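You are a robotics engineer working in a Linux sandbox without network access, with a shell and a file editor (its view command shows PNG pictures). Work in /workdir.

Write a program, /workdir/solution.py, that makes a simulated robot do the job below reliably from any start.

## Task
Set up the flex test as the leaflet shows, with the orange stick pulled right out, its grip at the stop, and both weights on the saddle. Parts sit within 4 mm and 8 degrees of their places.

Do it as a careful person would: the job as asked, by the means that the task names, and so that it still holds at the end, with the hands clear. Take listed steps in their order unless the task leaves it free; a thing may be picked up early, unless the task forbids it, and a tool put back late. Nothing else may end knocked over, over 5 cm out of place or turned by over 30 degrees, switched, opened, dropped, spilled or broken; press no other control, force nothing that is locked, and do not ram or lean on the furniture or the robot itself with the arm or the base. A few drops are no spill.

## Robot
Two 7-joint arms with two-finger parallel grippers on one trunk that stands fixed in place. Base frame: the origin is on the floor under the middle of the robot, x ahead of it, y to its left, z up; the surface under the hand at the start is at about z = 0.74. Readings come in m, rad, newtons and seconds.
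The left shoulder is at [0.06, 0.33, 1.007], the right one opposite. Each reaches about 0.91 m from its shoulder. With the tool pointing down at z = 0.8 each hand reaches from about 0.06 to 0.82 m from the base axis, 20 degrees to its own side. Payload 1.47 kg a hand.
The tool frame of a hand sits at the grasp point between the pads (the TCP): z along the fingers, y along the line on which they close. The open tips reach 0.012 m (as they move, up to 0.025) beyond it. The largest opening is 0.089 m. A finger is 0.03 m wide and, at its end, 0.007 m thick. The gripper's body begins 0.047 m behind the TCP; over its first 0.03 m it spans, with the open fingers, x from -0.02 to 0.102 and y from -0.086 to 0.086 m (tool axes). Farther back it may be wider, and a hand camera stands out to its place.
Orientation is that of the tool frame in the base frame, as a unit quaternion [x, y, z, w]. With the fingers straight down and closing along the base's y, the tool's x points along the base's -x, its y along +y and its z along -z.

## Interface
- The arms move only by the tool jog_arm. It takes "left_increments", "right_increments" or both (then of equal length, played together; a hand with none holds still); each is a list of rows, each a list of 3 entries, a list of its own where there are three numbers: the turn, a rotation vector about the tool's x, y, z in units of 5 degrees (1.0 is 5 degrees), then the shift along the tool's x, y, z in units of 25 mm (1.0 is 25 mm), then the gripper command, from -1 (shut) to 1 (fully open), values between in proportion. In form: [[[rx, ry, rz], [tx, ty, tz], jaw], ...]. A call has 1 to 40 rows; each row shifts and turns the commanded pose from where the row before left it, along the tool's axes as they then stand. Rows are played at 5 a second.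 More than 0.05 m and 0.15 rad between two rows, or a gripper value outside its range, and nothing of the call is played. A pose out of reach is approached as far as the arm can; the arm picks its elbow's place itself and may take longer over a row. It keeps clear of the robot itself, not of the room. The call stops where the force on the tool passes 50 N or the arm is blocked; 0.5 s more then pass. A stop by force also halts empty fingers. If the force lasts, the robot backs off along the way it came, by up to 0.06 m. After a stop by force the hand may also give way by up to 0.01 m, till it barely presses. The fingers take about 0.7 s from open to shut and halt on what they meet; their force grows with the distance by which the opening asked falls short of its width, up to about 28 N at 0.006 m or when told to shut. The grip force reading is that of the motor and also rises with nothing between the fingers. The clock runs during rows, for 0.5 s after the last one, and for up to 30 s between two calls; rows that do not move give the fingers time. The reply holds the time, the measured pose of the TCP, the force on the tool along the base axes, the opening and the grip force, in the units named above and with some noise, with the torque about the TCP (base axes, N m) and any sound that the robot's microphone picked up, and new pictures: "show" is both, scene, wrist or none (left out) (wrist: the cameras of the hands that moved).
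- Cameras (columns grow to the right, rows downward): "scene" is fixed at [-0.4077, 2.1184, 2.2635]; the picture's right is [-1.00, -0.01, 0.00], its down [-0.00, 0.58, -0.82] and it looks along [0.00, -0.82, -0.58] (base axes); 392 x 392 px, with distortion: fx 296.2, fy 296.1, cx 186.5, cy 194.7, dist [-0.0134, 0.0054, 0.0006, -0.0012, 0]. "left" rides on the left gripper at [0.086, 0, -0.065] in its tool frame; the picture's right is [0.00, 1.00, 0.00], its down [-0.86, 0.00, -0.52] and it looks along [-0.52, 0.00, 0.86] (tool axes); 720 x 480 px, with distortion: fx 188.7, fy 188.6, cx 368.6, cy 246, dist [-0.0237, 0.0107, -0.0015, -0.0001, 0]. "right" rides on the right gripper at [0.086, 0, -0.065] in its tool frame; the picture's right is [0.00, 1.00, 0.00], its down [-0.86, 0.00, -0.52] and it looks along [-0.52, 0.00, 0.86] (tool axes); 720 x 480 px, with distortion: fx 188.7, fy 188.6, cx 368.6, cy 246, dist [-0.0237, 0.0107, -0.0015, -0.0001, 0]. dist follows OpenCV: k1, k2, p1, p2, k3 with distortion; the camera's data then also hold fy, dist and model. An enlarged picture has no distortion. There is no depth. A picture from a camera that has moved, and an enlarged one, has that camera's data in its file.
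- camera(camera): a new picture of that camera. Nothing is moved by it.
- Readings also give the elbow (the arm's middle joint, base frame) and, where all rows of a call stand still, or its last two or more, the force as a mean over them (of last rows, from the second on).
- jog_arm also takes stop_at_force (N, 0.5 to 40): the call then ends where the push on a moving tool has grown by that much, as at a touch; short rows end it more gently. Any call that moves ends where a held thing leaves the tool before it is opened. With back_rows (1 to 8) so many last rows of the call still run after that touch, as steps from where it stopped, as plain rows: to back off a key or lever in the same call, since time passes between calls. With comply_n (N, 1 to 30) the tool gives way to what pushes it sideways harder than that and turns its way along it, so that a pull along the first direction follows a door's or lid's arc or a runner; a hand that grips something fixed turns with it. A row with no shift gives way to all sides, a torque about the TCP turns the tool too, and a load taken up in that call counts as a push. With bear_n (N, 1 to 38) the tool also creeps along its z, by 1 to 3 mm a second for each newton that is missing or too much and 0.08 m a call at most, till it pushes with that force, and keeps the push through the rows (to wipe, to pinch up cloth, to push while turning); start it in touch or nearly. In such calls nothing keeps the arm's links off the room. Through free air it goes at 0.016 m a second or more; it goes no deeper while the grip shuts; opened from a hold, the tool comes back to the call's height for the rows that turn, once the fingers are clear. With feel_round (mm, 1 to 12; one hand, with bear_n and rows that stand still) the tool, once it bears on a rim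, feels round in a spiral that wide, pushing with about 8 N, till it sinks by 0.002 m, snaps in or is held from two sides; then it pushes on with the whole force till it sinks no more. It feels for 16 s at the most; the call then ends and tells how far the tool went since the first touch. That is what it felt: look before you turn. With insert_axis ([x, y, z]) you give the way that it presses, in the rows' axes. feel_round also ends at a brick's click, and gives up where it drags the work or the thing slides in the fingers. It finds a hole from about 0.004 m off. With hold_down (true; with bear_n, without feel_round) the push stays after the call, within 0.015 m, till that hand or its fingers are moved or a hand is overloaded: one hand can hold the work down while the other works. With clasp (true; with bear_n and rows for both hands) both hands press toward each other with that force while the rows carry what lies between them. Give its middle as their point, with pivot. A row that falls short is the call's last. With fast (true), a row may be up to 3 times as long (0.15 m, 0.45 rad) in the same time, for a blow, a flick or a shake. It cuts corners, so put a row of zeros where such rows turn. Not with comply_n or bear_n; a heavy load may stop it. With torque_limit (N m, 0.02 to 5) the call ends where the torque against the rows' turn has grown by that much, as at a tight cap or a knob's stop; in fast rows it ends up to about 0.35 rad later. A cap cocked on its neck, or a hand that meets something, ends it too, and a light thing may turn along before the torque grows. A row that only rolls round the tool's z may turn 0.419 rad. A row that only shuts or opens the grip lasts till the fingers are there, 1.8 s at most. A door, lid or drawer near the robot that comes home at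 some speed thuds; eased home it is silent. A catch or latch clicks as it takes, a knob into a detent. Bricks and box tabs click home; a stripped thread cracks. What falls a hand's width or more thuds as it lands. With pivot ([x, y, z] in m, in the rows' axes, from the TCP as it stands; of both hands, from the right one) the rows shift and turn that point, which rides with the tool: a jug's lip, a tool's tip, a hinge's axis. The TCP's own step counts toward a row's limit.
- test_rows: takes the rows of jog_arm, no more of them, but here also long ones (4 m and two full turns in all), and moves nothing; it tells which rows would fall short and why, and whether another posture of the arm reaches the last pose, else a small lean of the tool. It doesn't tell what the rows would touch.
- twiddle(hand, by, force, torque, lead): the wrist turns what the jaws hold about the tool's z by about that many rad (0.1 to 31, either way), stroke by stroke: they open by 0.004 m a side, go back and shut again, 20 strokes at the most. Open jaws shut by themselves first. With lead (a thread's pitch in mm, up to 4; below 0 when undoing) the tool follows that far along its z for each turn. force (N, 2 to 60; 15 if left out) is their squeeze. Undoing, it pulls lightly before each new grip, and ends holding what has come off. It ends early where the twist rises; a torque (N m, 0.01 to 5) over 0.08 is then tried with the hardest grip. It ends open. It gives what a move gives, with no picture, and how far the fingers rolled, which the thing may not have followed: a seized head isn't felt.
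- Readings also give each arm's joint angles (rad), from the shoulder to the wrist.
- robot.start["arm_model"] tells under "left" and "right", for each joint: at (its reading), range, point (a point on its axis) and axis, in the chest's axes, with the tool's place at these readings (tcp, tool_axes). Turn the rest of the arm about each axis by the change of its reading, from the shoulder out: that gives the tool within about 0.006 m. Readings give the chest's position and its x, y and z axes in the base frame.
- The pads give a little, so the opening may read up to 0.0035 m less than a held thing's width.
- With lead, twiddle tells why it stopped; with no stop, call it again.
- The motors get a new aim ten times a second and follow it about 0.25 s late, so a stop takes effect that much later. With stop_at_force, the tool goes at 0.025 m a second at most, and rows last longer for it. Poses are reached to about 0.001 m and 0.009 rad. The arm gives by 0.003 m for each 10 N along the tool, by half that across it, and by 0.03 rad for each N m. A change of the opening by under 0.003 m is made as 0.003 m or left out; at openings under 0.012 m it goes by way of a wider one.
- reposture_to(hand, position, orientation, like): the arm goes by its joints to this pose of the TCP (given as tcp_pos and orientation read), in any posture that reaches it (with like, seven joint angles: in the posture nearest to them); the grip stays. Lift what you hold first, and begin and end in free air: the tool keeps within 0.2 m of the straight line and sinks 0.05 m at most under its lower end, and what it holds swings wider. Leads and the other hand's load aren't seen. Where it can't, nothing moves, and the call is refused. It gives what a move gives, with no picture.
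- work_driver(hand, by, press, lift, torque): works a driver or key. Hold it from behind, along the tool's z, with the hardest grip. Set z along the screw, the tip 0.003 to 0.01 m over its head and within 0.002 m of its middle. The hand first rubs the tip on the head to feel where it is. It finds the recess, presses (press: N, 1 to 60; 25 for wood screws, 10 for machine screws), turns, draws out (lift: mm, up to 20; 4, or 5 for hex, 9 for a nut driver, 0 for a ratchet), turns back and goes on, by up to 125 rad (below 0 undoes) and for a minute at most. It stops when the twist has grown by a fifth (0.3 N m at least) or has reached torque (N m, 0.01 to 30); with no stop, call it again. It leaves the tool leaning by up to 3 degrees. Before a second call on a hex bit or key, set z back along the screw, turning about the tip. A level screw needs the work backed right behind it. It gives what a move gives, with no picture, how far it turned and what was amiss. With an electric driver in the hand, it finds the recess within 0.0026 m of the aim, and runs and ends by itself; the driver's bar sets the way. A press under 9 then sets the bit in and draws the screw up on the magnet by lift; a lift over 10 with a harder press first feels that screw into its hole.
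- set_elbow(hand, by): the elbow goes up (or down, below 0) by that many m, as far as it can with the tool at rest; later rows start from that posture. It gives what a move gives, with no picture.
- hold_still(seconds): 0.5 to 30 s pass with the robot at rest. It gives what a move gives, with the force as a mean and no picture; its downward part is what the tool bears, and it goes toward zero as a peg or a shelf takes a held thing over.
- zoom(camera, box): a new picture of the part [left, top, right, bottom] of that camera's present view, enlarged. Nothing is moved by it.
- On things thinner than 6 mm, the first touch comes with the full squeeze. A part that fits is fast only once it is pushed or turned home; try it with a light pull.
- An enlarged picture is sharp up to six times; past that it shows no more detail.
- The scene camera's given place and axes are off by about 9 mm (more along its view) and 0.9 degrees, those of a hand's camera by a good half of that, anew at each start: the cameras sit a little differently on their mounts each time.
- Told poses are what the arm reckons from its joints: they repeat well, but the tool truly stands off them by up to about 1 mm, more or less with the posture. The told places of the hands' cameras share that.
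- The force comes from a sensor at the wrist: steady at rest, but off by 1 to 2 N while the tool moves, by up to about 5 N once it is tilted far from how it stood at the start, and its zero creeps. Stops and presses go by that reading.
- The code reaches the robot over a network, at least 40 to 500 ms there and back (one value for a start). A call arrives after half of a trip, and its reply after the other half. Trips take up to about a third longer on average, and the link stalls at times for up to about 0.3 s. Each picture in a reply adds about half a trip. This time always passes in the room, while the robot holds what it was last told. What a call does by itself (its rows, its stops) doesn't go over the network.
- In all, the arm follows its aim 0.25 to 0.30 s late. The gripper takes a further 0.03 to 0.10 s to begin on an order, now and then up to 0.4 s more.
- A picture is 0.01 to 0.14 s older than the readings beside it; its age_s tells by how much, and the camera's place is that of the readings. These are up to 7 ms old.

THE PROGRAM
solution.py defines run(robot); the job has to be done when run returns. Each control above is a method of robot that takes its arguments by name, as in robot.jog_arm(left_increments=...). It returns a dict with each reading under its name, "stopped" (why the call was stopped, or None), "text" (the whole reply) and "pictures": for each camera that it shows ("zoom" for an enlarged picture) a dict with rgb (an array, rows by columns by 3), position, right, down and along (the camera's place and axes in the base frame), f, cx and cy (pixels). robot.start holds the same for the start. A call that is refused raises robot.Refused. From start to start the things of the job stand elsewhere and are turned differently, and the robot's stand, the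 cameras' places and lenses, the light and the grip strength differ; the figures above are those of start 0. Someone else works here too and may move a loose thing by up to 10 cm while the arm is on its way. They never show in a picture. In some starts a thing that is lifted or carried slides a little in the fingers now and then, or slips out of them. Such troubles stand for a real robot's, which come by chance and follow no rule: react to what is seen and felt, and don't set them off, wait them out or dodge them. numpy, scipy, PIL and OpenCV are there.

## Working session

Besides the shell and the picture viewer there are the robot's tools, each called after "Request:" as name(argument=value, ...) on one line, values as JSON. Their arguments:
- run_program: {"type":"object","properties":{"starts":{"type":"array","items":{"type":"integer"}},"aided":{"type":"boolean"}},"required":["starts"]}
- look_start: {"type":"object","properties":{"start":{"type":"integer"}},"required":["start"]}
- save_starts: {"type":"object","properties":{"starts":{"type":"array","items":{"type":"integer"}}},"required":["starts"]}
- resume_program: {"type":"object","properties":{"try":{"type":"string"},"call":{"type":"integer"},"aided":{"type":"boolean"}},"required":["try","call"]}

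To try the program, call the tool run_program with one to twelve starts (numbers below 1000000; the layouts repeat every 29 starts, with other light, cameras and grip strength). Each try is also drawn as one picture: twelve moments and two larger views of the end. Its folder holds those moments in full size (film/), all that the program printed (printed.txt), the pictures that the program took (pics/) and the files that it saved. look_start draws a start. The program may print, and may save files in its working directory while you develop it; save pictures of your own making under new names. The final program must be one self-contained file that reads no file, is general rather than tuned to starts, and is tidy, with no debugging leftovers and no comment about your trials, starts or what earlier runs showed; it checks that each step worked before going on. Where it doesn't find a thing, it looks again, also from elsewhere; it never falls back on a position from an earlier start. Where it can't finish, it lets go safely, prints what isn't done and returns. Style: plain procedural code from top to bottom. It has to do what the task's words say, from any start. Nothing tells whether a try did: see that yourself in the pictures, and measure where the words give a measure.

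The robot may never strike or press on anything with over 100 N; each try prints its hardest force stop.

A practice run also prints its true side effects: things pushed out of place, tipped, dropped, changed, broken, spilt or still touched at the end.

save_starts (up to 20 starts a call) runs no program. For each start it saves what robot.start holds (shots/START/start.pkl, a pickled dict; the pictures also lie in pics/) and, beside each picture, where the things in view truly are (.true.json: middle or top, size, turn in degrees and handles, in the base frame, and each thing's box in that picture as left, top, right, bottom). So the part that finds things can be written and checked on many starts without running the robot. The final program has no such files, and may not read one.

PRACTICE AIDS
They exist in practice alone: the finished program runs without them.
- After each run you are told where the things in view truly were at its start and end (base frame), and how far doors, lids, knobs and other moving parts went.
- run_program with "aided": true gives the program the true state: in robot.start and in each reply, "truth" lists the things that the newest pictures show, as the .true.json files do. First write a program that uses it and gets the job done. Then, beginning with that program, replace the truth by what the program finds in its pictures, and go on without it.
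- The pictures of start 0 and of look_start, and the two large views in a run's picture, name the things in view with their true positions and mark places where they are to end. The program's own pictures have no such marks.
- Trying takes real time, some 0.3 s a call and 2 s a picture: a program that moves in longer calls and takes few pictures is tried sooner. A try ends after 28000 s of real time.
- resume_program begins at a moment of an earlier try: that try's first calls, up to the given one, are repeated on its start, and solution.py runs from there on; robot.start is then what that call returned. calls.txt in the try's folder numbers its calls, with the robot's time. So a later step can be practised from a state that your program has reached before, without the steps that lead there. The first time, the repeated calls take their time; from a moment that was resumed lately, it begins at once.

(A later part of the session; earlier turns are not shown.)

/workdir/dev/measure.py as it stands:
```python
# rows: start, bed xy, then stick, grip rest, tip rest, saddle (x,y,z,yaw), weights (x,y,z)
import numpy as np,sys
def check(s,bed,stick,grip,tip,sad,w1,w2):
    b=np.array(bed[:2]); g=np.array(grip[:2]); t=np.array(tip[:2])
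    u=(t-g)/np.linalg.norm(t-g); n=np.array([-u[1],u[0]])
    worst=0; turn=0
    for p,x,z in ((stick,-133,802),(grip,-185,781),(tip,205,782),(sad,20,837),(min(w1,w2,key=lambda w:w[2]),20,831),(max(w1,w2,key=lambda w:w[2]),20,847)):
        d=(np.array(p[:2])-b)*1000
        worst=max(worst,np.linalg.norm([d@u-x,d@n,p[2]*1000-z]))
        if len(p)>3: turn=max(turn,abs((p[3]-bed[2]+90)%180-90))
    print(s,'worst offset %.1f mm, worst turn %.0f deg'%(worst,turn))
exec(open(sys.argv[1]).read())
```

View /tmp/m.png

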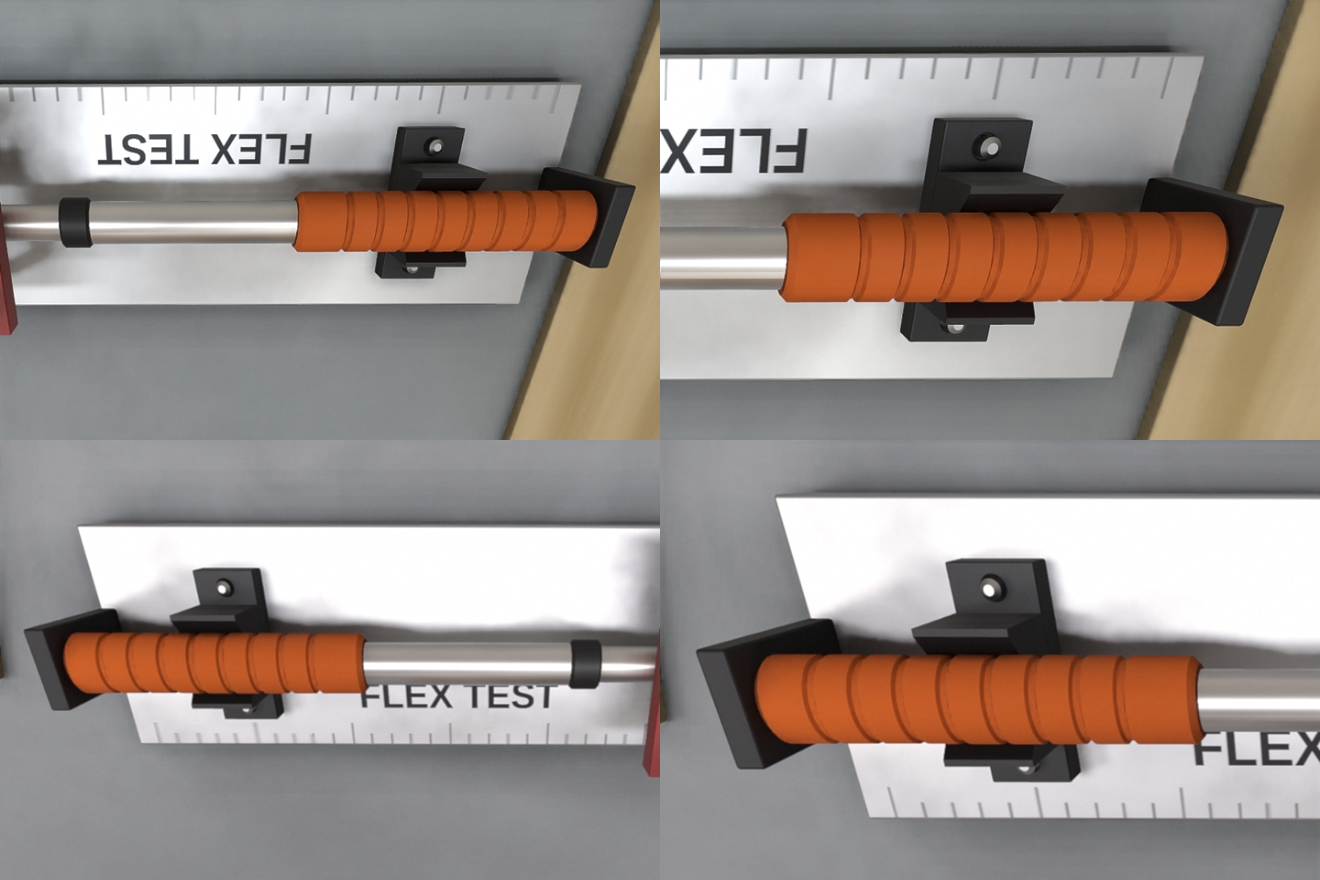

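Request:
run_program(starts=[1010,1011,1012,1013,1014,1015,1016,1017,1018])

```text
start 1010: the program ran to its end; ended at 500 s after 285 calls; force stops 0; side effects: none; picture: runs/036_start1010/film.png
truly, at the start (base frame, m): flex test bed middle [0.64, 0.281, 0.797], turned -92.0 degrees; orange test stick middle [0.684, 0.627, 0.775], turned 2.0 degrees; grip rest middle [0.65, -0.05, 0.77], turned -90.0 degrees; tip rest middle [0.63, -0.114, 0.771], turned -108.0 degrees; load saddle middle [0.742, -0.159, 0.777], turned -20.0 degrees; disc weight middle [0.567, -0.016, 0.757], turned 96.0 degrees; disc weight middle [0.496, -0.237, 0.748], turned -11.0 degrees; weight board middle [0.665, -0.09, 0.744], turned -90.0 degrees
truly, at the end (base frame, m): flex test bed middle [0.64, 0.281, 0.797], turned -92.0 degrees; orange test stick middle [0.645, 0.414, 0.802], turned -92.0 degrees; grip rest middle [0.647, 0.466, 0.781], turned -92.0 degrees; tip rest middle [0.633, 0.076, 0.782], turned -92.0 degrees; load saddle middle [0.64, 0.261, 0.837], turned -92.0 degrees; disc weight middle [0.641, 0.261, 0.831], turned 139.0 degrees; disc weight middle [0.641, 0.261, 0.847], turned 16.0 degrees
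truly, parts that move: orange test stick middle section slides from 0 (shut) to 120 (open) mm: 0 at the start, 0 to 120 on the way, 120 at the end; orange test stick tip section slides from 0 (shut) to 120 (open) mm: 0 at the start, 0 to 120 on the way, 120 at the end
Trouble with the tip rest: the tip rest slipped in the right hand
The flex test is set up.

start 1011: the program ran to its end; ended at 396 s after 232 calls; force stops 0; side effects: none; picture: runs/036_start1011/film.png
truly, at the start (base frame, m): flex test bed middle [0.572, 0.216, 0.797], turned -91.0 degrees; orange test stick middle [0.6, 0.574, 0.775], turned 0.0 degrees; grip rest middle [0.575, -0.103, 0.77], turned -88.0 degrees; tip rest middle [0.577, -0.182, 0.771], turned -88.0 degrees; load saddle middle [0.717, -0.081, 0.777], turned 22.0 degrees; disc weight middle [0.441, 0.086, 0.748], turned 43.0 degrees; disc weight middle [0.466, -0.187, 0.757], turned 83.0 degrees; flex test leaflet middle [0.797, 0.241, 0.873], turned -74.0 degrees
truly, at the end (base frame, m): flex test bed middle [0.572, 0.216, 0.797], turned -91.0 degrees; orange test stick middle [0.575, 0.349, 0.802], turned -91.0 degrees; grip rest middle [0.576, 0.401, 0.781], turned 89.0 degrees; tip rest middle [0.568, 0.011, 0.782], turned -91.0 degrees; load saddle middle [0.571, 0.196, 0.837], turned 89.0 degrees; disc weight middle [0.571, 0.196, 0.847], turned 82.0 degrees; disc weight middle [0.572, 0.197, 0.831], turned 142.0 degrees; stick board middle [0.626, 0.575, 0.756], turned -90.0 degrees
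truly, parts that move: orange test stick middle section slides from 0 (shut) to 120 (open) mm: 0 at the start, 0 to 120 on the way, 120 at the end; orange test stick tip section slides from 0 (shut) to 120 (open) mm: 0 at the start, 0 to 120 on the way, 120 at the end
The flex test is set up.

start 1012: the program ran to its end; ended at 495 s after 232 calls; force stops 0; side effects: none; picture: runs/036_start1012/film.png
truly, at the start (base frame, m): flex test bed middle [0.554, 0.223, 0.797], turned -86.0 degrees; orange test stick middle [0.613, 0.593, 0.775], turned 1.0 degrees; grip rest middle [0.614, -0.093, 0.77], turned -91.0 degrees; tip rest middle [0.602, -0.142, 0.771], turned 108.0 degrees; load saddle middle [0.712, -0.231, 0.775], turned 45.0 degrees; disc weight middle [0.567, -0.267, 0.748], turned -83.0 degrees; disc weight middle [0.388, -0.196, 0.748], turned 20.0 degrees
truly, at the end (base frame, m): flex test bed middle [0.554, 0.223, 0.797], turned -86.0 degrees; orange test stick middle [0.545, 0.356, 0.802], turned -86.0 degrees; grip rest middle [0.541, 0.407, 0.781], turned 94.0 degrees; tip rest middle [0.569, 0.018, 0.782], turned 94.0 degrees; load saddle middle [0.556, 0.203, 0.837], turned 94.0 degrees; disc weight middle [0.557, 0.204, 0.847], turned -48.0 degrees; disc weight middle [0.557, 0.204, 0.831], turned 98.0 degrees; stick board middle [0.638, 0.594, 0.756], turned -89.0 degrees
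truly, parts that move: orange test stick middle section slides from 0 (shut) to 120 (open) mm: 0 at the start, 0 to 120 on the way, 120 at the end; orange test stick tip section slides from 0 (shut) to 120 (open) mm: 0 at the start, 0 to 120 on the way, 120 at the end
The flex test is set up.

start 1013: the program ran to its end; ended at 492 s after 282 calls; force stops 0; side effects: none; picture: runs/036_start1013/film.png
truly, at the start (base frame, m): flex test bed middle [0.599, 0.169, 0.797], turned 82.0 degrees; orange test stick middle [0.661, 0.521, 0.775], turned -3.0 degrees; grip rest middle [0.636, -0.157, 0.77], turned -89.0 degrees; tip rest middle [0.638, -0.237, 0.771], turned -89.0 degrees; load saddle middle [0.731, -0.163, 0.777], turned -141.0 degrees; disc weight middle [0.549, -0.178, 0.757], turned 10.0 degrees; disc weight middle [0.43, -0.304, 0.748], turned -6.0 degrees
truly, at the end (base frame, m): flex test bed middle [0.599, 0.169, 0.797], turned 82.0 degrees; orange test stick middle [0.58, 0.037, 0.802], turned 82.0 degrees; grip rest middle [0.573, -0.014, 0.781], turned -98.0 degrees; tip rest middle [0.628, 0.372, 0.782], turned -98.0 degrees; load saddle middle [0.602, 0.189, 0.837], turned -98.0 degrees; disc weight middle [0.603, 0.189, 0.831], turned 62.0 degrees; disc weight middle [0.603, 0.189, 0.847], turned 46.0 degrees; orange test stick tip section middle [0.622, 0.332, 0.802], slid to 0.12 (shut 0.0, open 0.12); stick board middle [0.687, 0.52, 0.756], turned -92.0 degrees
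truly, parts that move: orange test stick middle section slides from 0 (shut) to 120 (open) mm: 0 at the start, 0 to 120 on the way, 120 at the end; orange test stick tip section slides from 0 (shut) to 120 (open) mm: 0 at the start, 0 to 120 on the way, 120 at the end
Trouble with the tip rest: the tip rest slipped in the right hand
The flex test is set up.

start 1014: the program ran to its end; ended at 389 s after 232 calls; force stops 0; side effects: none; picture: runs/036_start1014/film.png
truly, at the start (base frame, m): flex test bed middle [0.655, 0.117, 0.797], turned -88.0 degrees; orange test stick middle [0.648, 0.46, 0.775], turned 2.0 degrees; grip rest middle [0.633, -0.226, 0.77], turned -48.0 degrees; tip rest middle [0.627, -0.283, 0.771], turned -92.0 degrees; load saddle middle [0.755, -0.221, 0.777], turned 153.0 degrees; disc weight middle [0.532, -0.043, 0.748], turned -156.0 degrees; disc weight middle [0.456, -0.328, 0.748], turned 165.0 degrees; weight board middle [0.643, -0.243, 0.744], turned -92.0 degrees
truly, at the end (base frame, m): flex test bed middle [0.655, 0.117, 0.797], turned -88.0 degrees; orange test stick middle [0.65, 0.25, 0.802], turned -88.0 degrees; grip rest middle [0.648, 0.302, 0.781], turned -88.0 degrees; tip rest middle [0.663, -0.088, 0.782], turned -88.0 degrees; load saddle middle [0.656, 0.097, 0.837], turned 92.0 degrees; disc weight middle [0.656, 0.097, 0.831], turned -125.0 degrees; disc weight middle [0.656, 0.097, 0.847], turned -177.0 degrees; folded blue t-shirt middle [0.453, 0.906, 0.769], turned -89.0 degrees; stick board middle [0.673, 0.461, 0.756], turned -88.0 degrees
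truly, parts that move: orange test stick middle section slides from 0 (shut) to 120 (open) mm: 0 at the start, 0 to 120 on the way, 120 at the end; orange test stick tip section slides from 0 (shut) to 120 (open) mm: 0 at the start, 0 to 120 on the way, 120 at the end
The flex test is set up.

start 1015: the program ran to its end; ended at 433 s after 234 calls; force stops 0; side effects: none; picture: runs/036_start1015/film.png
truly, at the start (base frame, m): flex test bed middle [0.566, 0.121, 0.797], turned -98.0 degrees; orange test stick middle [0.628, 0.491, 0.775], turned 6.0 degrees; grip rest middle [0.578, -0.206, 0.77], turned 23.0 degrees; tip rest middle [0.571, -0.275, 0.771], turned -92.0 degrees; load saddle middle [0.68, -0.213, 0.777], turned 20.0 degrees; disc weight middle [0.496, -0.181, 0.757], turned 180.0 degrees; disc weight middle [0.376, -0.328, 0.748], turned 118.0 degrees; weight board middle [0.587, -0.236, 0.744], turned -92.0 degrees
truly, at the end (base frame, m): flex test bed middle [0.566, 0.121, 0.797], turned -98.0 degrees; orange test stick middle [0.584, 0.253, 0.802], turned -98.0 degrees; grip rest middle [0.592, 0.304, 0.781], turned 82.0 degrees; tip rest middle [0.538, -0.082, 0.782], turned -98.0 degrees; load saddle middle [0.564, 0.102, 0.837], turned 82.0 degrees; disc weight middle [0.563, 0.101, 0.831], turned -114.0 degrees; disc weight middle [0.564, 0.102, 0.847], turned 104.0 degrees; folded blue t-shirt middle [0.403, 0.906, 0.769], turned -89.0 degrees; stick board middle [0.654, 0.494, 0.756], turned -84.0 degrees; folded blue t-shirt middle [0.42, 0.911, 0.749], turned -91.0 degrees
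truly, parts that move: orange test stick middle section slides from 0 (shut) to 120 (open) mm: 0 at the start, 0 to 120 on the way, 120 at the end; orange test stick tip section slides from 0 (shut) to 120 (open) mm: 0 at the start, 0 to 120 on the way, 120 at the end
The flex test is set up.

start 1016: the program ran to its end; ended at 383 s after 233 calls; force stops 0; side effects: none; picture: runs/036_start1016/film.png
truly, at the start (base frame, m): flex test bed middle [0.591, 0.271, 0.797], turned -87.0 degrees; orange test stick middle [0.603, 0.633, 0.775], turned 9.0 degrees; grip rest middle [0.605, -0.053, 0.77], turned -91.0 degrees; tip rest middle [0.58, -0.116, 0.771], turned -9.0 degrees; load saddle middle [0.711, -0.108, 0.777], turned -91.0 degrees; disc weight middle [0.482, 0.045, 0.748], turned 127.0 degrees; disc weight middle [0.546, -0.231, 0.748], turned 87.0 degrees; weight board middle [0.62, -0.093, 0.744], turned -91.0 degrees
truly, at the end (base frame, m): flex test bed middle [0.591, 0.271, 0.797], turned -87.0 degrees; orange test stick middle [0.585, 0.404, 0.802], turned -87.0 degrees; grip rest middle [0.582, 0.456, 0.781], turned -87.0 degrees; tip rest middle [0.601, 0.066, 0.782], turned -87.0 degrees; load saddle middle [0.593, 0.251, 0.837], turned -87.0 degrees; disc weight middle [0.592, 0.251, 0.831], turned 160.0 degrees; disc weight middle [0.592, 0.251, 0.847], turned 135.0 degrees; stick board middle [0.628, 0.637, 0.756], turned -81.0 degrees
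truly, parts that move: orange test stick middle section slides from 0 (shut) to 120 (open) mm: 0 at the start, 0 to 120 on the way, 120 at the end; orange test stick tip section slides from 0 (shut) to 120 (open) mm: 0 at the start, 0 to 120 on the way, 120 at the end
The flex test is set up.

start 1017: the program ran to its end; ended at 375 s after 226 calls; force stops 0; side effects: none; picture: runs/036_start1017/film.png
truly, at the start (base frame, m): flex test bed middle [0.591, 0.218, 0.797], turned -90.0 degrees; orange test stick middle [0.612, 0.558, 0.775], turned -1.0 degrees; grip rest middle [0.581, -0.104, 0.77], turned -178.0 degrees; tip rest middle [0.634, -0.169, 0.771], turned 24.0 degrees; load saddle middle [0.739, -0.112, 0.777], turned -70.0 degrees; disc weight middle [0.405, -0.018, 0.748], turned 139.0 degrees; disc weight middle [0.406, -0.176, 0.748], turned -153.0 degrees; weight board middle [0.627, -0.138, 0.744], turned -87.0 degrees
truly, at the end (base frame, m): flex test bed middle [0.591, 0.218, 0.797], turned -90.0 degrees; orange test stick middle [0.591, 0.352, 0.802], turned -90.0 degrees; grip rest middle [0.591, 0.404, 0.781], turned -90.0 degrees; tip rest middle [0.591, 0.013, 0.782], turned 90.0 degrees; load saddle middle [0.592, 0.198, 0.837], turned -90.0 degrees; disc weight middle [0.592, 0.198, 0.847], turned -161.0 degrees; disc weight middle [0.592, 0.198, 0.831], turned -78.0 degrees; stick board middle [0.637, 0.557, 0.756], turned -91.0 degrees
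truly, parts that move: orange test stick middle section slides from 0 (shut) to 120 (open) mm: 0 at the start, 0 to 120 on the way, 120 at the end; orange test stick tip section slides from 0 (shut) to 120 (open) mm: 0 at the start, 0 to 120 on the way, 120 at the end
The flex test is set up.

start 1018: the program ran to its end; ended at 673 s after 335 calls; force stops 0; side effects: none; picture: runs/036_start1018/film.png
truly, at the start (base frame, m): flex test bed middle [0.607, 0.208, 0.797], turned -89.0 degrees; orange test stick middle [0.62, 0.552, 0.775], turned 2.0 degrees; grip rest middle [0.6, -0.1, 0.77], turned -90.0 degrees; tip rest middle [0.604, -0.151, 0.771], turned 83.0 degrees; load saddle middle [0.731, -0.047, 0.775], turned 145.0 degrees; disc weight middle [0.38, 0.03, 0.748], turned -42.0 degrees; disc weight middle [0.478, -0.178, 0.757], turned -169.0 degrees; weight board middle [0.615, -0.14, 0.744], turned -90.0 degrees
truly, at the end (base frame, m): flex test bed middle [0.607, 0.208, 0.797], turned -89.0 degrees; orange test stick middle [0.605, 0.341, 0.802], turned -89.0 degrees; grip rest middle [0.605, 0.393, 0.781], turned 91.0 degrees; tip rest middle [0.611, 0.003, 0.782], turned 91.0 degrees; load saddle middle [0.608, 0.188, 0.837], turned 91.0 degrees; disc weight middle [0.609, 0.188, 0.847], turned 4.0 degrees; disc weight middle [0.609, 0.187, 0.831], turned -138.0 degrees; stick board middle [0.645, 0.551, 0.756], turned -88.0 degrees
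truly, parts that move: orange test stick middle section slides from 0 (shut) to 120 (open) mm: 0 at the start, 0 to 120 on the way, 120 at the end; orange test stick tip section slides from 0 (shut) to 120 (open) mm: 0 at the start, 0 to 120 on the way, 120 at the end
Trouble with the grip rest: the grip rest slipped in the left hand
Trouble with the grip rest: the grip rest slipped in the left hand
The flex test is set up.
```

Request:
run_program(starts=[1019,1020,1021,1022,1023,1024,1025,1026,1027,1028])

```text
start 1019: the program ran to its end; ended at 663 s after 370 calls; force stops 0; side effects: none; picture: runs/037_start1019/film.png
truly, at the start (base frame, m): flex test bed middle [0.594, 0.211, 0.797], turned -91.0 degrees; orange test stick middle [0.583, 0.566, 0.775], turned 6.0 degrees; grip rest middle [0.617, -0.14, 0.77], turned -87.0 degrees; tip rest middle [0.6, -0.18, 0.771], turned -90.0 degrees; load saddle middle [0.742, -0.133, 0.777], turned -175.0 degrees; disc weight middle [0.454, 0.083, 0.748], turned 99.0 degrees; disc weight middle [0.487, -0.209, 0.757], turned -163.0 degrees; weight board middle [0.615, -0.14, 0.744], turned -90.0 degrees
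truly, at the end (base frame, m): flex test bed middle [0.594, 0.211, 0.797], turned -91.0 degrees; orange test stick middle [0.596, 0.344, 0.802], turned -91.0 degrees; grip rest middle [0.597, 0.396, 0.781], turned -91.0 degrees; tip rest middle [0.59, 0.006, 0.782], turned -91.0 degrees; load saddle middle [0.594, 0.191, 0.837], turned 89.0 degrees; disc weight middle [0.595, 0.191, 0.847], turned 113.0 degrees; disc weight middle [0.595, 0.191, 0.831], turned -98.0 degrees; stick board middle [0.608, 0.569, 0.756], turned -84.0 degrees
truly, parts that move: orange test stick middle section slides from 0 (shut) to 120 (open) mm: 0 at the start, 0 to 120 on the way, 120 at the end; orange test stick tip section slides from 0 (shut) to 120 (open) mm: 0 at the start, 0 to 120 on the way, 120 at the end
Trouble with the grip rest: the grip rest slipped in the left hand
Trouble with the grip rest: the grip rest slipped in the left hand
Trouble with the grip rest: the grip rest cannot be made out between the fingers
The flex test is set up.

start 1020: the program ran to its end; ended at 381 s after 227 calls; force stops 0; side effects: none; picture: runs/037_start1020/film.png
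truly, at the start (base frame, m): flex test bed middle [0.564, 0.216, 0.797], turned -85.0 degrees; orange test stick middle [0.597, 0.596, 0.775], turned -1.0 degrees; grip rest middle [0.637, -0.103, 0.77], turned 115.0 degrees; tip rest middle [0.651, -0.185, 0.771], turned 108.0 degrees; load saddle middle [0.75, -0.138, 0.777], turned -97.0 degrees; disc weight middle [0.508, -0.115, 0.757], turned -146.0 degrees; disc weight middle [0.531, -0.275, 0.748], turned -26.0 degrees; weight board middle [0.609, -0.144, 0.744], turned -90.0 degrees; flex test leaflet middle [0.807, 0.247, 0.873], turned -90.0 degrees
truly, at the end (base frame, m): flex test bed middle [0.564, 0.216, 0.797], turned -85.0 degrees; orange test stick middle [0.554, 0.349, 0.802], turned -85.0 degrees; grip rest middle [0.55, 0.4, 0.781], turned -85.0 degrees; tip rest middle [0.581, 0.012, 0.782], turned 95.0 degrees; load saddle middle [0.567, 0.196, 0.837], turned -85.0 degrees; disc weight middle [0.567, 0.196, 0.831], turned -112.0 degrees; disc weight middle [0.567, 0.196, 0.847], turned -2.0 degrees; stick board middle [0.622, 0.594, 0.756], turned -91.0 degrees
truly, parts that move: orange test stick middle section slides from 0 (shut) to 120 (open) mm: 0 at the start, 0 to 120 on the way, 120 at the end; orange test stick tip section slides from 0 (shut) to 120 (open) mm: 0 at the start, 0 to 120 on the way, 120 at the end
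The flex test is set up.

start 1021: the program ran to its end; ended at 533 s after 310 calls; force stops 0; side effects: none; picture: runs/037_start1021/film.png
truly, at the start (base frame, m): flex test bed middle [0.574, 0.229, 0.797], turned -96.0 degrees; orange test stick middle [0.617, 0.595, 0.775], turned 2.0 degrees; grip rest middle [0.585, -0.093, 0.77], turned -93.0 degrees; tip rest middle [0.569, -0.147, 0.771], turned 151.0 degrees; load saddle middle [0.711, -0.182, 0.777], turned -81.0 degrees; disc weight middle [0.51, -0.069, 0.757], turned 89.0 degrees; disc weight middle [0.367, -0.217, 0.748], turned 97.0 degrees; weight board middle [0.598, -0.134, 0.744], turned -93.0 degrees
truly, at the end (base frame, m): flex test bed middle [0.574, 0.229, 0.797], turned -96.0 degrees; orange test stick middle [0.588, 0.361, 0.802], turned -96.0 degrees; grip rest middle [0.594, 0.413, 0.781], turned 84.0 degrees; tip rest middle [0.552, 0.025, 0.782], turned -96.0 degrees; load saddle middle [0.572, 0.208, 0.837], turned -96.0 degrees; disc weight middle [0.572, 0.208, 0.831], turned 68.0 degrees; disc weight middle [0.572, 0.208, 0.847], turned 151.0 degrees; stick board middle [0.642, 0.594, 0.756], turned -88.0 degrees
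truly, parts that move: orange test stick middle section slides from 0 (shut) to 120 (open) mm: 0 at the start, 0 to 120 on the way, 120 at the end; orange test stick tip section slides from 0 (shut) to 120 (open) mm: 0 at the start, 0 to 120 on the way, 120 at the end
Trouble with the tip rest: the tip rest slipped in the right hand
Trouble with the tip rest: the tip rest slipped in the right hand
The flex test is set up.

start 1022: the program ran to its end; ended at 498 s after 300 calls; force stops 0; side effects: none; picture: runs/037_start1022/film.png
truly, at the start (base frame, m): flex test bed middle [0.588, 0.233, 0.797], turned -90.0 degrees; orange test stick middle [0.601, 0.593, 0.775], turned 3.0 degrees; grip rest middle [0.57, -0.092, 0.77], turned 42.0 degrees; tip rest middle [0.582, -0.171, 0.771], turned -143.0 degrees; load saddle middle [0.708, -0.066, 0.777], turned 73.0 degrees; disc weight middle [0.451, -0.046, 0.755], turned 47.0 degrees; disc weight middle [0.572, -0.262, 0.748], turned -22.0 degrees; weight board middle [0.608, -0.125, 0.744], turned -88.0 degrees
truly, at the end (base frame, m): flex test bed middle [0.588, 0.233, 0.797], turned -90.0 degrees; orange test stick middle [0.587, 0.367, 0.802], turned -90.0 degrees; grip rest middle [0.586, 0.419, 0.781], turned 90.0 degrees; tip rest middle [0.589, 0.028, 0.782], turned -90.0 degrees; load saddle middle [0.588, 0.213, 0.837], turned 91.0 degrees; disc weight middle [0.588, 0.214, 0.831], turned 75.0 degrees; disc weight middle [0.588, 0.213, 0.847], turned -8.0 degrees; stick board middle [0.626, 0.592, 0.756], turned -88.0 degrees
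truly, parts that move: orange test stick middle section slides from 0 (shut) to 120 (open) mm: 0 at the start, 0 to 120 on the way, 120 at the end; orange test stick tip section slides from 0 (shut) to 120 (open) mm: 0 at the start, 0 to 120 on the way, 120 at the end
Trouble with the first weight: the jaws did not close on the first weight as expected
Trouble with the second weight: the second weight cannot be made out between the fingers
The flex test is set up.

start 1023: the program ran to its end; ended at 417 s after 232 calls; force stops 0; side effects: none; picture: runs/037_start1023/film.png
truly, at the start (base frame, m): flex test bed middle [0.544, 0.209, 0.797], turned -87.0 degrees; orange test stick middle [0.599, 0.555, 0.775], turned 3.0 degrees; grip rest middle [0.639, -0.103, 0.77], turned 111.0 degrees; tip rest middle [0.6, -0.18, 0.771], turned -90.0 degrees; load saddle middle [0.734, -0.069, 0.777], turned 135.0 degrees; disc weight middle [0.417, 0.025, 0.748], turned 107.0 degrees; disc weight middle [0.471, -0.168, 0.757], turned 42.0 degrees; flex test leaflet middle [0.786, 0.215, 0.873], turned -89.0 degrees; weight board middle [0.615, -0.14, 0.744], turned -90.0 degrees
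truly, at the end (base frame, m): flex test bed middle [0.544, 0.209, 0.797], turned -87.0 degrees; orange test stick middle [0.538, 0.342, 0.802], turned -87.0 degrees; grip rest middle [0.536, 0.394, 0.781], turned -87.0 degrees; tip rest middle [0.555, 0.005, 0.782], turned -87.0 degrees; load saddle middle [0.546, 0.189, 0.837], turned 93.0 degrees; disc weight middle [0.547, 0.189, 0.847], turned 176.0 degrees; disc weight middle [0.546, 0.189, 0.831], turned 105.0 degrees; stick board middle [0.624, 0.556, 0.756], turned -87.0 degrees
truly, parts that move: orange test stick middle section slides from 0 (shut) to 120 (open) mm: 0 at the start, 0 to 120 on the way, 120 at the end; orange test stick tip section slides from 0 (shut) to 120 (open) mm: 0 at the start, 0 to 120 on the way, 120 at the end
The flex test is set up.

start 1024: the program ran to its end; ended at 518 s after 317 calls; force stops 0; side effects: none; picture: runs/037_start1024/film.png
truly, at the start (base frame, m): flex test bed middle [0.57, 0.169, 0.797], turned -87.0 degrees; orange test stick middle [0.59, 0.529, 0.775], turned -6.0 degrees; grip rest middle [0.594, -0.159, 0.77], turned -89.0 degrees; tip rest middle [0.594, -0.239, 0.771], turned -89.0 degrees; load saddle middle [0.71, -0.132, 0.777], turned -119.0 degrees; disc weight middle [0.516, -0.158, 0.757], turned 84.0 degrees; disc weight middle [0.681, -0.236, 0.757], turned -157.0 degrees; flex test leaflet middle [0.82, 0.197, 0.873], turned -103.0 degrees
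truly, at the end (base frame, m): flex test bed middle [0.57, 0.169, 0.797], turned -87.0 degrees; orange test stick middle [0.563, 0.301, 0.802], turned -87.0 degrees; grip rest middle [0.561, 0.354, 0.781], turned 93.0 degrees; tip rest middle [0.579, -0.036, 0.782], turned -87.0 degrees; load saddle middle [0.571, 0.149, 0.837], turned -87.0 degrees; disc weight middle [0.571, 0.148, 0.831], turned 117.0 degrees; disc weight middle [0.572, 0.149, 0.847], turned -140.0 degrees; stick board middle [0.615, 0.527, 0.756], turned -96.0 degrees
truly, parts that move: orange test stick middle section slides from 0 (shut) to 120 (open) mm: 0 at the start, 0 to 120 on the way, 119.9 at the end; orange test stick tip section slides from 0 (shut) to 120 (open) mm: 0 at the start, 0 to 120 on the way, 119.7 at the end
Trouble with the grip rest: the grip rest slipped in the left hand
Trouble with the stick: the stick slipped in the left hand
The flex test is set up.

start 1025: the program ran to its end; ended at 449 s after 233 calls; force stops 0; side effects: none; picture: runs/037_start1025/film.png
truly, at the start (base frame, m): flex test bed middle [0.544, 0.225, 0.797], turned -101.0 degrees; orange test stick middle [0.607, 0.586, 0.775], turned 6.0 degrees; grip rest middle [0.62, -0.093, 0.77], turned -92.0 degrees; tip rest middle [0.617, -0.173, 0.771], turned -92.0 degrees; load saddle middle [0.735, -0.175, 0.777], turned 52.0 degrees; disc weight middle [0.524, -0.13, 0.757], turned -51.0 degrees; disc weight middle [0.567, -0.239, 0.748], turned 15.0 degrees; weight board middle [0.633, -0.133, 0.744], turned -92.0 degrees; flex test leaflet middle [0.786, 0.256, 0.873], turned -82.0 degrees
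truly, at the end (base frame, m): flex test bed middle [0.544, 0.225, 0.797], turned -101.0 degrees; orange test stick middle [0.57, 0.356, 0.802], turned -101.0 degrees; grip rest middle [0.581, 0.406, 0.781], turned -101.0 degrees; tip rest middle [0.503, 0.024, 0.782], turned -101.0 degrees; load saddle middle [0.54, 0.205, 0.837], turned 79.0 degrees; disc weight middle [0.54, 0.205, 0.831], turned -32.0 degrees; disc weight middle [0.539, 0.206, 0.847], turned -55.0 degrees; stick board middle [0.633, 0.588, 0.756], turned -84.0 degrees
truly, parts that move: orange test stick middle section slides from 0 (shut) to 120 (open) mm: 0 at the start, 0 to 120 on the way, 120 at the end; orange test stick tip section slides from 0 (shut) to 120 (open) mm: 0 at the start, 0 to 120 on the way, 120 at the end
The flex test is set up.

start 1026: the program ran to its end; ended at 471 s after 271 calls; force stops 0; side effects: none; picture: runs/037_start1026/film.png
truly, at the start (base frame, m): flex test bed middle [0.579, 0.219, 0.797], turned -96.0 degrees; orange test stick middle [0.582, 0.59, 0.775], turned 2.0 degrees; grip rest middle [0.602, -0.112, 0.77], turned -93.0 degrees; tip rest middle [0.58, -0.186, 0.771], turned 111.0 degrees; load saddle middle [0.702, -0.123, 0.777], turned 36.0 degrees; disc weight middle [0.512, -0.107, 0.757], turned -93.0 degrees; disc weight middle [0.496, -0.241, 0.753], turned 65.0 degrees; weight board middle [0.615, -0.152, 0.744], turned -93.0 degrees
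truly, at the end (base frame, m): flex test bed middle [0.579, 0.219, 0.797], turned -96.0 degrees; orange test stick middle [0.594, 0.352, 0.802], turned -96.0 degrees; grip rest middle [0.6, 0.403, 0.781], turned -96.0 degrees; tip rest middle [0.557, 0.016, 0.782], turned 84.0 degrees; load saddle middle [0.577, 0.199, 0.837], turned 84.0 degrees; disc weight middle [0.577, 0.198, 0.831], turned -88.0 degrees; disc weight middle [0.577, 0.198, 0.847], turned 103.0 degrees; stick board middle [0.608, 0.591, 0.756], turned -88.0 degrees
truly, parts that move: orange test stick middle section slides from 0 (shut) to 120 (open) mm: 0 at the start, 0 to 120 on the way, 120 at the end; orange test stick tip section slides from 0 (shut) to 120 (open) mm: 0 at the start, 0 to 120 on the way, 120 at the end
Trouble with the grip rest: the grip rest slipped in the left hand
The flex test is set up.

start 1027: the program ran to its end; ended at 424 s after 256 calls; force stops 0; side effects: none; picture: runs/037_start1027/film.png
truly, at the start (base frame, m): flex test bed middle [0.561, 0.228, 0.797], turned -87.0 degrees; orange test stick middle [0.612, 0.571, 0.775], turned 1.0 degrees; grip rest middle [0.612, -0.107, 0.77], turned 106.0 degrees; tip rest middle [0.588, -0.174, 0.771], turned -89.0 degrees; load saddle middle [0.726, -0.138, 0.777], turned 63.0 degrees; disc weight middle [0.477, -0.104, 0.757], turned -6.0 degrees; disc weight middle [0.643, -0.306, 0.748], turned 50.0 degrees; weight board middle [0.603, -0.134, 0.744], turned -89.0 degrees; flex test leaflet middle [0.792, 0.237, 0.873], turned -99.0 degrees
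truly, at the end (base frame, m): flex test bed middle [0.561, 0.228, 0.797], turned -87.0 degrees; orange test stick middle [0.554, 0.362, 0.802], turned -87.0 degrees; grip rest middle [0.551, 0.413, 0.781], turned 93.0 degrees; tip rest middle [0.572, 0.023, 0.782], turned -87.0 degrees; load saddle middle [0.562, 0.209, 0.837], turned 93.0 degrees; disc weight middle [0.563, 0.208, 0.831], turned 57.0 degrees; disc weight middle [0.562, 0.209, 0.847], turned 82.0 degrees; stick board middle [0.638, 0.573, 0.756], turned -89.0 degrees
truly, parts that move: orange test stick middle section slides from 0 (shut) to 120 (open) mm: 0 at the start, 0 to 120 on the way, 120 at the end; orange test stick tip section slides from 0 (shut) to 120 (open) mm: 0 at the start, 0 to 120 on the way, 120 at the end
Trouble with the second weight: the jaws did not close on the second weight as expected
The flex test is set up.

start 1028: the program ran to its end; ended at 387 s after 226 calls; force stops 0; side effects: none; picture: runs/037_start1028/film.png
truly, at the start (base frame, m): flex test bed middle [0.601, 0.232, 0.797], turned -90.0 degrees; orange test stick middle [0.594, 0.593, 0.775], turned -5.0 degrees; grip rest middle [0.592, -0.113, 0.77], turned -91.0 degrees; tip rest middle [0.596, -0.177, 0.771], turned -11.0 degrees; load saddle middle [0.726, -0.069, 0.776], turned 114.0 degrees; disc weight middle [0.374, 0.068, 0.748], turned 157.0 degrees; disc weight middle [0.497, -0.147, 0.757], turned 98.0 degrees; weight board middle [0.606, -0.153, 0.744], turned -91.0 degrees
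truly, at the end (base frame, m): flex test bed middle [0.601, 0.232, 0.797], turned -90.0 degrees; orange test stick middle [0.601, 0.365, 0.802], turned -90.0 degrees; grip rest middle [0.601, 0.417, 0.781], turned 90.0 degrees; tip rest middle [0.6, 0.027, 0.782], turned -90.0 degrees; load saddle middle [0.601, 0.212, 0.837], turned -90.0 degrees; disc weight middle [0.601, 0.211, 0.847], turned -173.0 degrees; disc weight middle [0.602, 0.212, 0.831], turned 159.0 degrees; stick board middle [0.619, 0.59, 0.756], turned -95.0 degrees
truly, parts that move: orange test stick middle section slides from 0 (shut) to 120 (open) mm: 0 at the start, 0 to 120 on the way, 120 at the end; orange test stick tip section slides from 0 (shut) to 120 (open) mm: 0 at the start, 0 to 120 on the way, 120 at the end
The flex test is set up.
```

```bash
cd /workdir && md5sum solution.py runs/037_start1028/solution.py runs/035_start1000/solution.py && cat > /tmp/b36.py <<'E'
check(1010,(.64,.281,-92),(.645,.414,.802,-92),(.647,.466,.781,-92),(.633,.076,.782,-92),(.64,.261,.837,-92),(.641,.261,.831),(.641,.261,.847))
check(1011,(.572,.216,-91),(.575,.349,.802,-91),(.576,.401,.781,89),(.568,.011,.782,-91),(.571,.196,.837,89),(.571,.196,.847),(.572,.197,.831))
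check(1012,(.554,.223,-86),(.545,.356,.802,-86),(.541,.407,.781,94),(.569,.018,.782,94),(.556,.203,.837,94),(.557,.204,.847),(.557,.204,.831))
check(1013,(.599,.169,82),(.58,.037,.802,82),(.573,-.014,.781,-98),(.628,.372,.782,-98),(.602,.189,.837,-98),(.603,.189,.831),(.603,.189,.847))
check(1014,(.655,.117,-88),(.65,.25,.802,-88),(.648,.302,.781,-88),(.663,-.088,.782,-88),(.656,.097,.837,92),(.656,.097,.831),(.656,.097,.847))
check(1015,(.566,.121,-98),(.584,.253,.802,-98),(.592,.304,.781,82),(.538,-.082,.782,-98),(.564,.102,.837,82),(.563,.101,.831),(.564,.102,.847))
check(1016,(.591,.271,-87),(.585,.404,.802,-87),(.582,.456,.781,-87),(.601,.066,.782,-87),(.593,.251,.837,-87),(.592,.251,.831),(.592,.251,.847))
check(1017,(.591,.218,-90),(.591,.352,.802,-90),(.591,.404,.781,-90),(.591,.013,.782,90),(.592,.198,.837,-90),(.592,.198,.847),(.592,.198,.831))
check(1018,(.607,.208,-89),(.605,.341,.802,-89),(.605,.393,.781,91),(.611,.003,.782,91),(.608,.188,.837,91),(.609,.188,.847),(.609,.187,.831))
check(1019,(.594,.211,-91),(.596,.344,.802,-91),(.597,.396,.781,-91),(.59,.006,.782,-91),(.594,.191,.837,89),(.595,.191,.847),(.595,.191,.831))
check(1020,(.564,.216,-85),(.554,.349,.802,-85),(.55,.4,.781,-85),(.581,.012,.782,95),(.567,.196,.837,-85),(.567,.196,.831),(.567,.196,.847))
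check(1021,(.574,.229,-96),(.588,.361,.802,-96),(.594,.413,.781,84),(.552,.025,.782,-96),(.572,.208,.837,-96),(.572,.208,.831),(.572,.208,.847))
check(1022,(.588,.233,-90),(.587,.367,.802,-90),(.586,.419,.781,90),(.589,.028,.782,-90),(.588,.213,.837,91),(.588,.214,.831),(.588,.213,.847))
check(1023,(.544,.209,-87),(.538,.342,.802,-87),(.536,.394,.781,-87),(.555,.005,.782,-87),(.546,.189,.837,93),(.547,.189,.847),(.546,.189,.831))
check(1024,(.57,.169,-87),(.563,.301,.802,-87),(.561,.354,.781,93),(.579,-.036,.782,-87),(.571,.149,.837,-87),(.571,.148,.831),(.572,.149,.847))
check(1025,(.544,.225,-101),(.57,.356,.802,-101),(.581,.406,.781,-101),(.503,.024,.782,-101),(.54,.205,.837,79),(.54,.205,.831),(.539,.206,.847))
check(1026,(.579,.219,-96),(.594,.352,.802,-96),(.6,.403,.781,-96),(.557,.016,.782,84),(.577,.199,.837,84),(.577,.198,.831),(.577,.198,.847))
check(1027,(.561,.228,-87),(.554,.362,.802,-87),(.551,.413,.781,93),(.572,.023,.782,-87),(.562,.209,.837,93),(.563,.208,.831),(.562,.209,.847))
check(1028,(.601,.232,-90),(.601,.365,.802,-90),(.601,.417,.781,90),(.6,.027,.782,-90),(.601,.212,.837,-90),(.601,.211,.847),(.602,.212,.831))
E
python3 dev/measure.py /tmp/b36.py | tr '\n' ';' | sed 's/worst //g'; echo
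echo "tries with slips: $(grep -l slipped runs/03[567]_*/printed.txt | wc -l); slips: $(cat runs/03[567]_*/printed.txt | grep -c slipped)"; cat runs/03[567]_*/printed.txt | grep -v "set up" | sed 's/.*: the //' | sed -E 's/ in the (left|right) hand//' | sort | uniq -c
for s in 1022 1027; do echo $s; ls runs/037_start$s/pics | grep png | tail -75 | sed 's/.png//' | tr '\n' ' '; echo; done
```

```text
72be9c3c923c38597ba86790d2028310  solution.py
72be9c3c923c38597ba86790d2028310  runs/037_start1028/solution.py
72be9c3c923c38597ba86790d2028310  runs/035_start1000/solution.py
1010 offset 1.7 mm, turn 0 deg;1011 offset 1.1 mm, turn 0 deg;1012 offset 1.8 mm, turn 0 deg;1013 offset 1.2 mm, turn 0 deg;1014 offset 0.2 mm, turn 0 deg;1015 offset 1.1 mm, turn 0 deg;1016 offset 1.0 mm, turn 0 deg;1017 offset 1.0 mm, turn 0 deg;1018 offset 2.0 mm, turn 0 deg;1019 offset 1.4 mm, turn 0 deg;1020 offset 1.4 mm, turn 0 deg;1021 offset 1.1 mm, turn 0 deg;1022 offset 1.2 mm, turn 1 deg;1023 offset 2.0 mm, turn 0 deg;1024 offset 1.2 mm, turn 0 deg;1025 offset 1.2 mm, turn 0 deg;1026 offset 1.1 mm, turn 0 deg;1027 offset 1.2 mm, turn 0 deg;1028 offset 1.1 mm, turn 0 deg;
tries with slips: 13; slips: 17
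      2 first weight slipped
      1 grip rest cannot be made out between the fingers
      7 grip rest slipped
      1 jaws did not close on the first weight as expected
      1 jaws did not close on the second weight as expected
      1 saddle slipped
      1 second weight cannot be made out between the fingers
      1 second weight slipped
      2 stick slipped
      4 tip rest slipped
1022
124_zoom 132_zoom 135_zoom 140_zoom 141_zoom 142_left 147_zoom 148_zoom 149_left 161_zoom 162_zoom 164_zoom 165_zoom 166_zoom 167_left 171_zoom 179_zoom 182_zoom 183_zoom 184_left 187_zoom 193_zoom 196_zoom 197_left 198_zoom 202_zoom 214_left 215_zoom 219_zoom 220_left 221_zoom 225_right 226_zoom 227_zoom 232_zoom 240_zoom 243_zoom 244_zoom 245_left 247_zoom 252_zoom 255_zoom 256_left 257_zoom 260_zoom 268_zoom 271_zoom 272_zoom 273_left 275_zoom 279_zoom 285_zoom 292_left 293_zoom 296_zoom 297_left 298_zoom 303_right 304_zoom 308_zoom 316_zoom 319_zoom 320_zoom 321_left 323_zoom 326_zoom 329_zoom 330_left 331_zoom 334_zoom 335_zoom 338_zoom 339_zoom 340_zoom 341_left 
1027
062_zoom 069_zoom 078_zoom 081_zoom 082_zoom 083_right 086_zoom 090_zoom 093_zoom 094_right 095_zoom 100_zoom 101_zoom 104_zoom 105_zoom 118_zoom 122_zoom 130_zoom 133_zoom 138_zoom 139_zoom 140_left 144_zoom 145_zoom 146_left 158_zoom 159_zoom 161_zoom 162_zoom 163_zoom 164_left 169_zoom 177_zoom 180_zoom 181_zoom 182_right 185_zoom 190_zoom 193_zoom 194_right 195_zoom 201_zoom 209_zoom 212_zoom 213_zoom 214_left 216_zoom 221_zoom 224_zoom 225_left 226_zoom 230_zoom 243_left 244_zoom 247_zoom 248_left 249_zoom 253_right 254_zoom 259_zoom 266_zoom 270_zoom 271_zoom 272_left 274_zoom 277_zoom 280_zoom 281_left 282_zoom 286_zoom 287_zoom 289_zoom 290_zoom 291_zoom 292_left 
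```

```bash
cd /workdir && python3 - <<'E'
import cv2,numpy as np
L=[(1022,'198_zoom'),(1022,'202_zoom'),(1022,'226_zoom'),(1022,'260_zoom'),(1022,'268_zoom'),(1022,'279_zoom'),(1027,'230_zoom'),(1027,'254_zoom'),(1027,'259_zoom')]
ims=[]
for s,n in L:
    im=cv2.resize(cv2.imread(f'runs/037_start{s}/pics/{n}.png'),(450,300)); cv2.putText(im,f'{s} {n}',(5,290),0,.6,(255,0,255),2); ims.append(im)
cv2.imwrite('/tmp/m.png',np.vstack([np.hstack(ims[i:i+3]) for i in (0,3,6)]))
E
```

```text
(no output)
```

View /tmp/m.png

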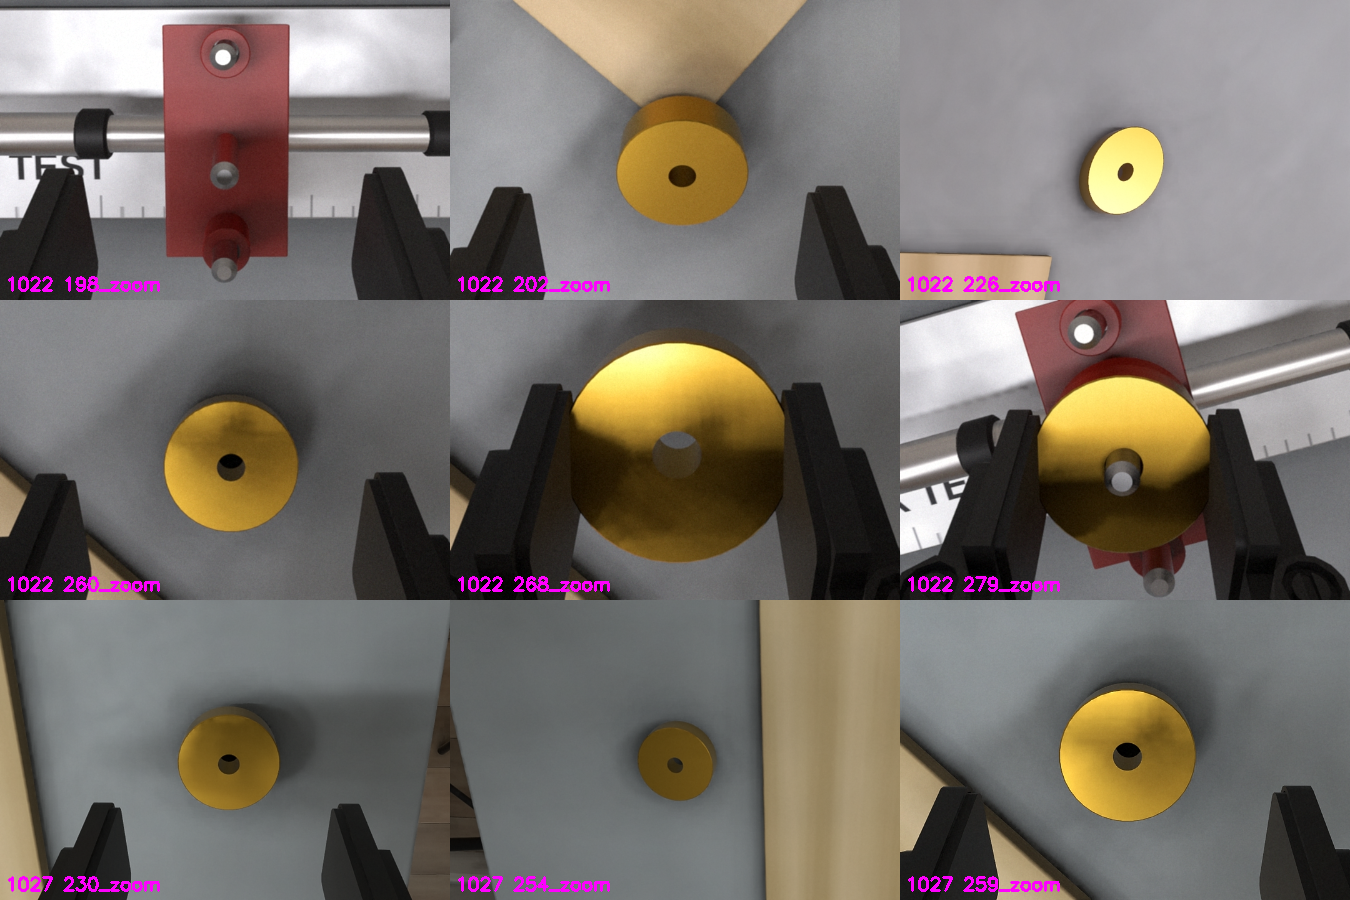

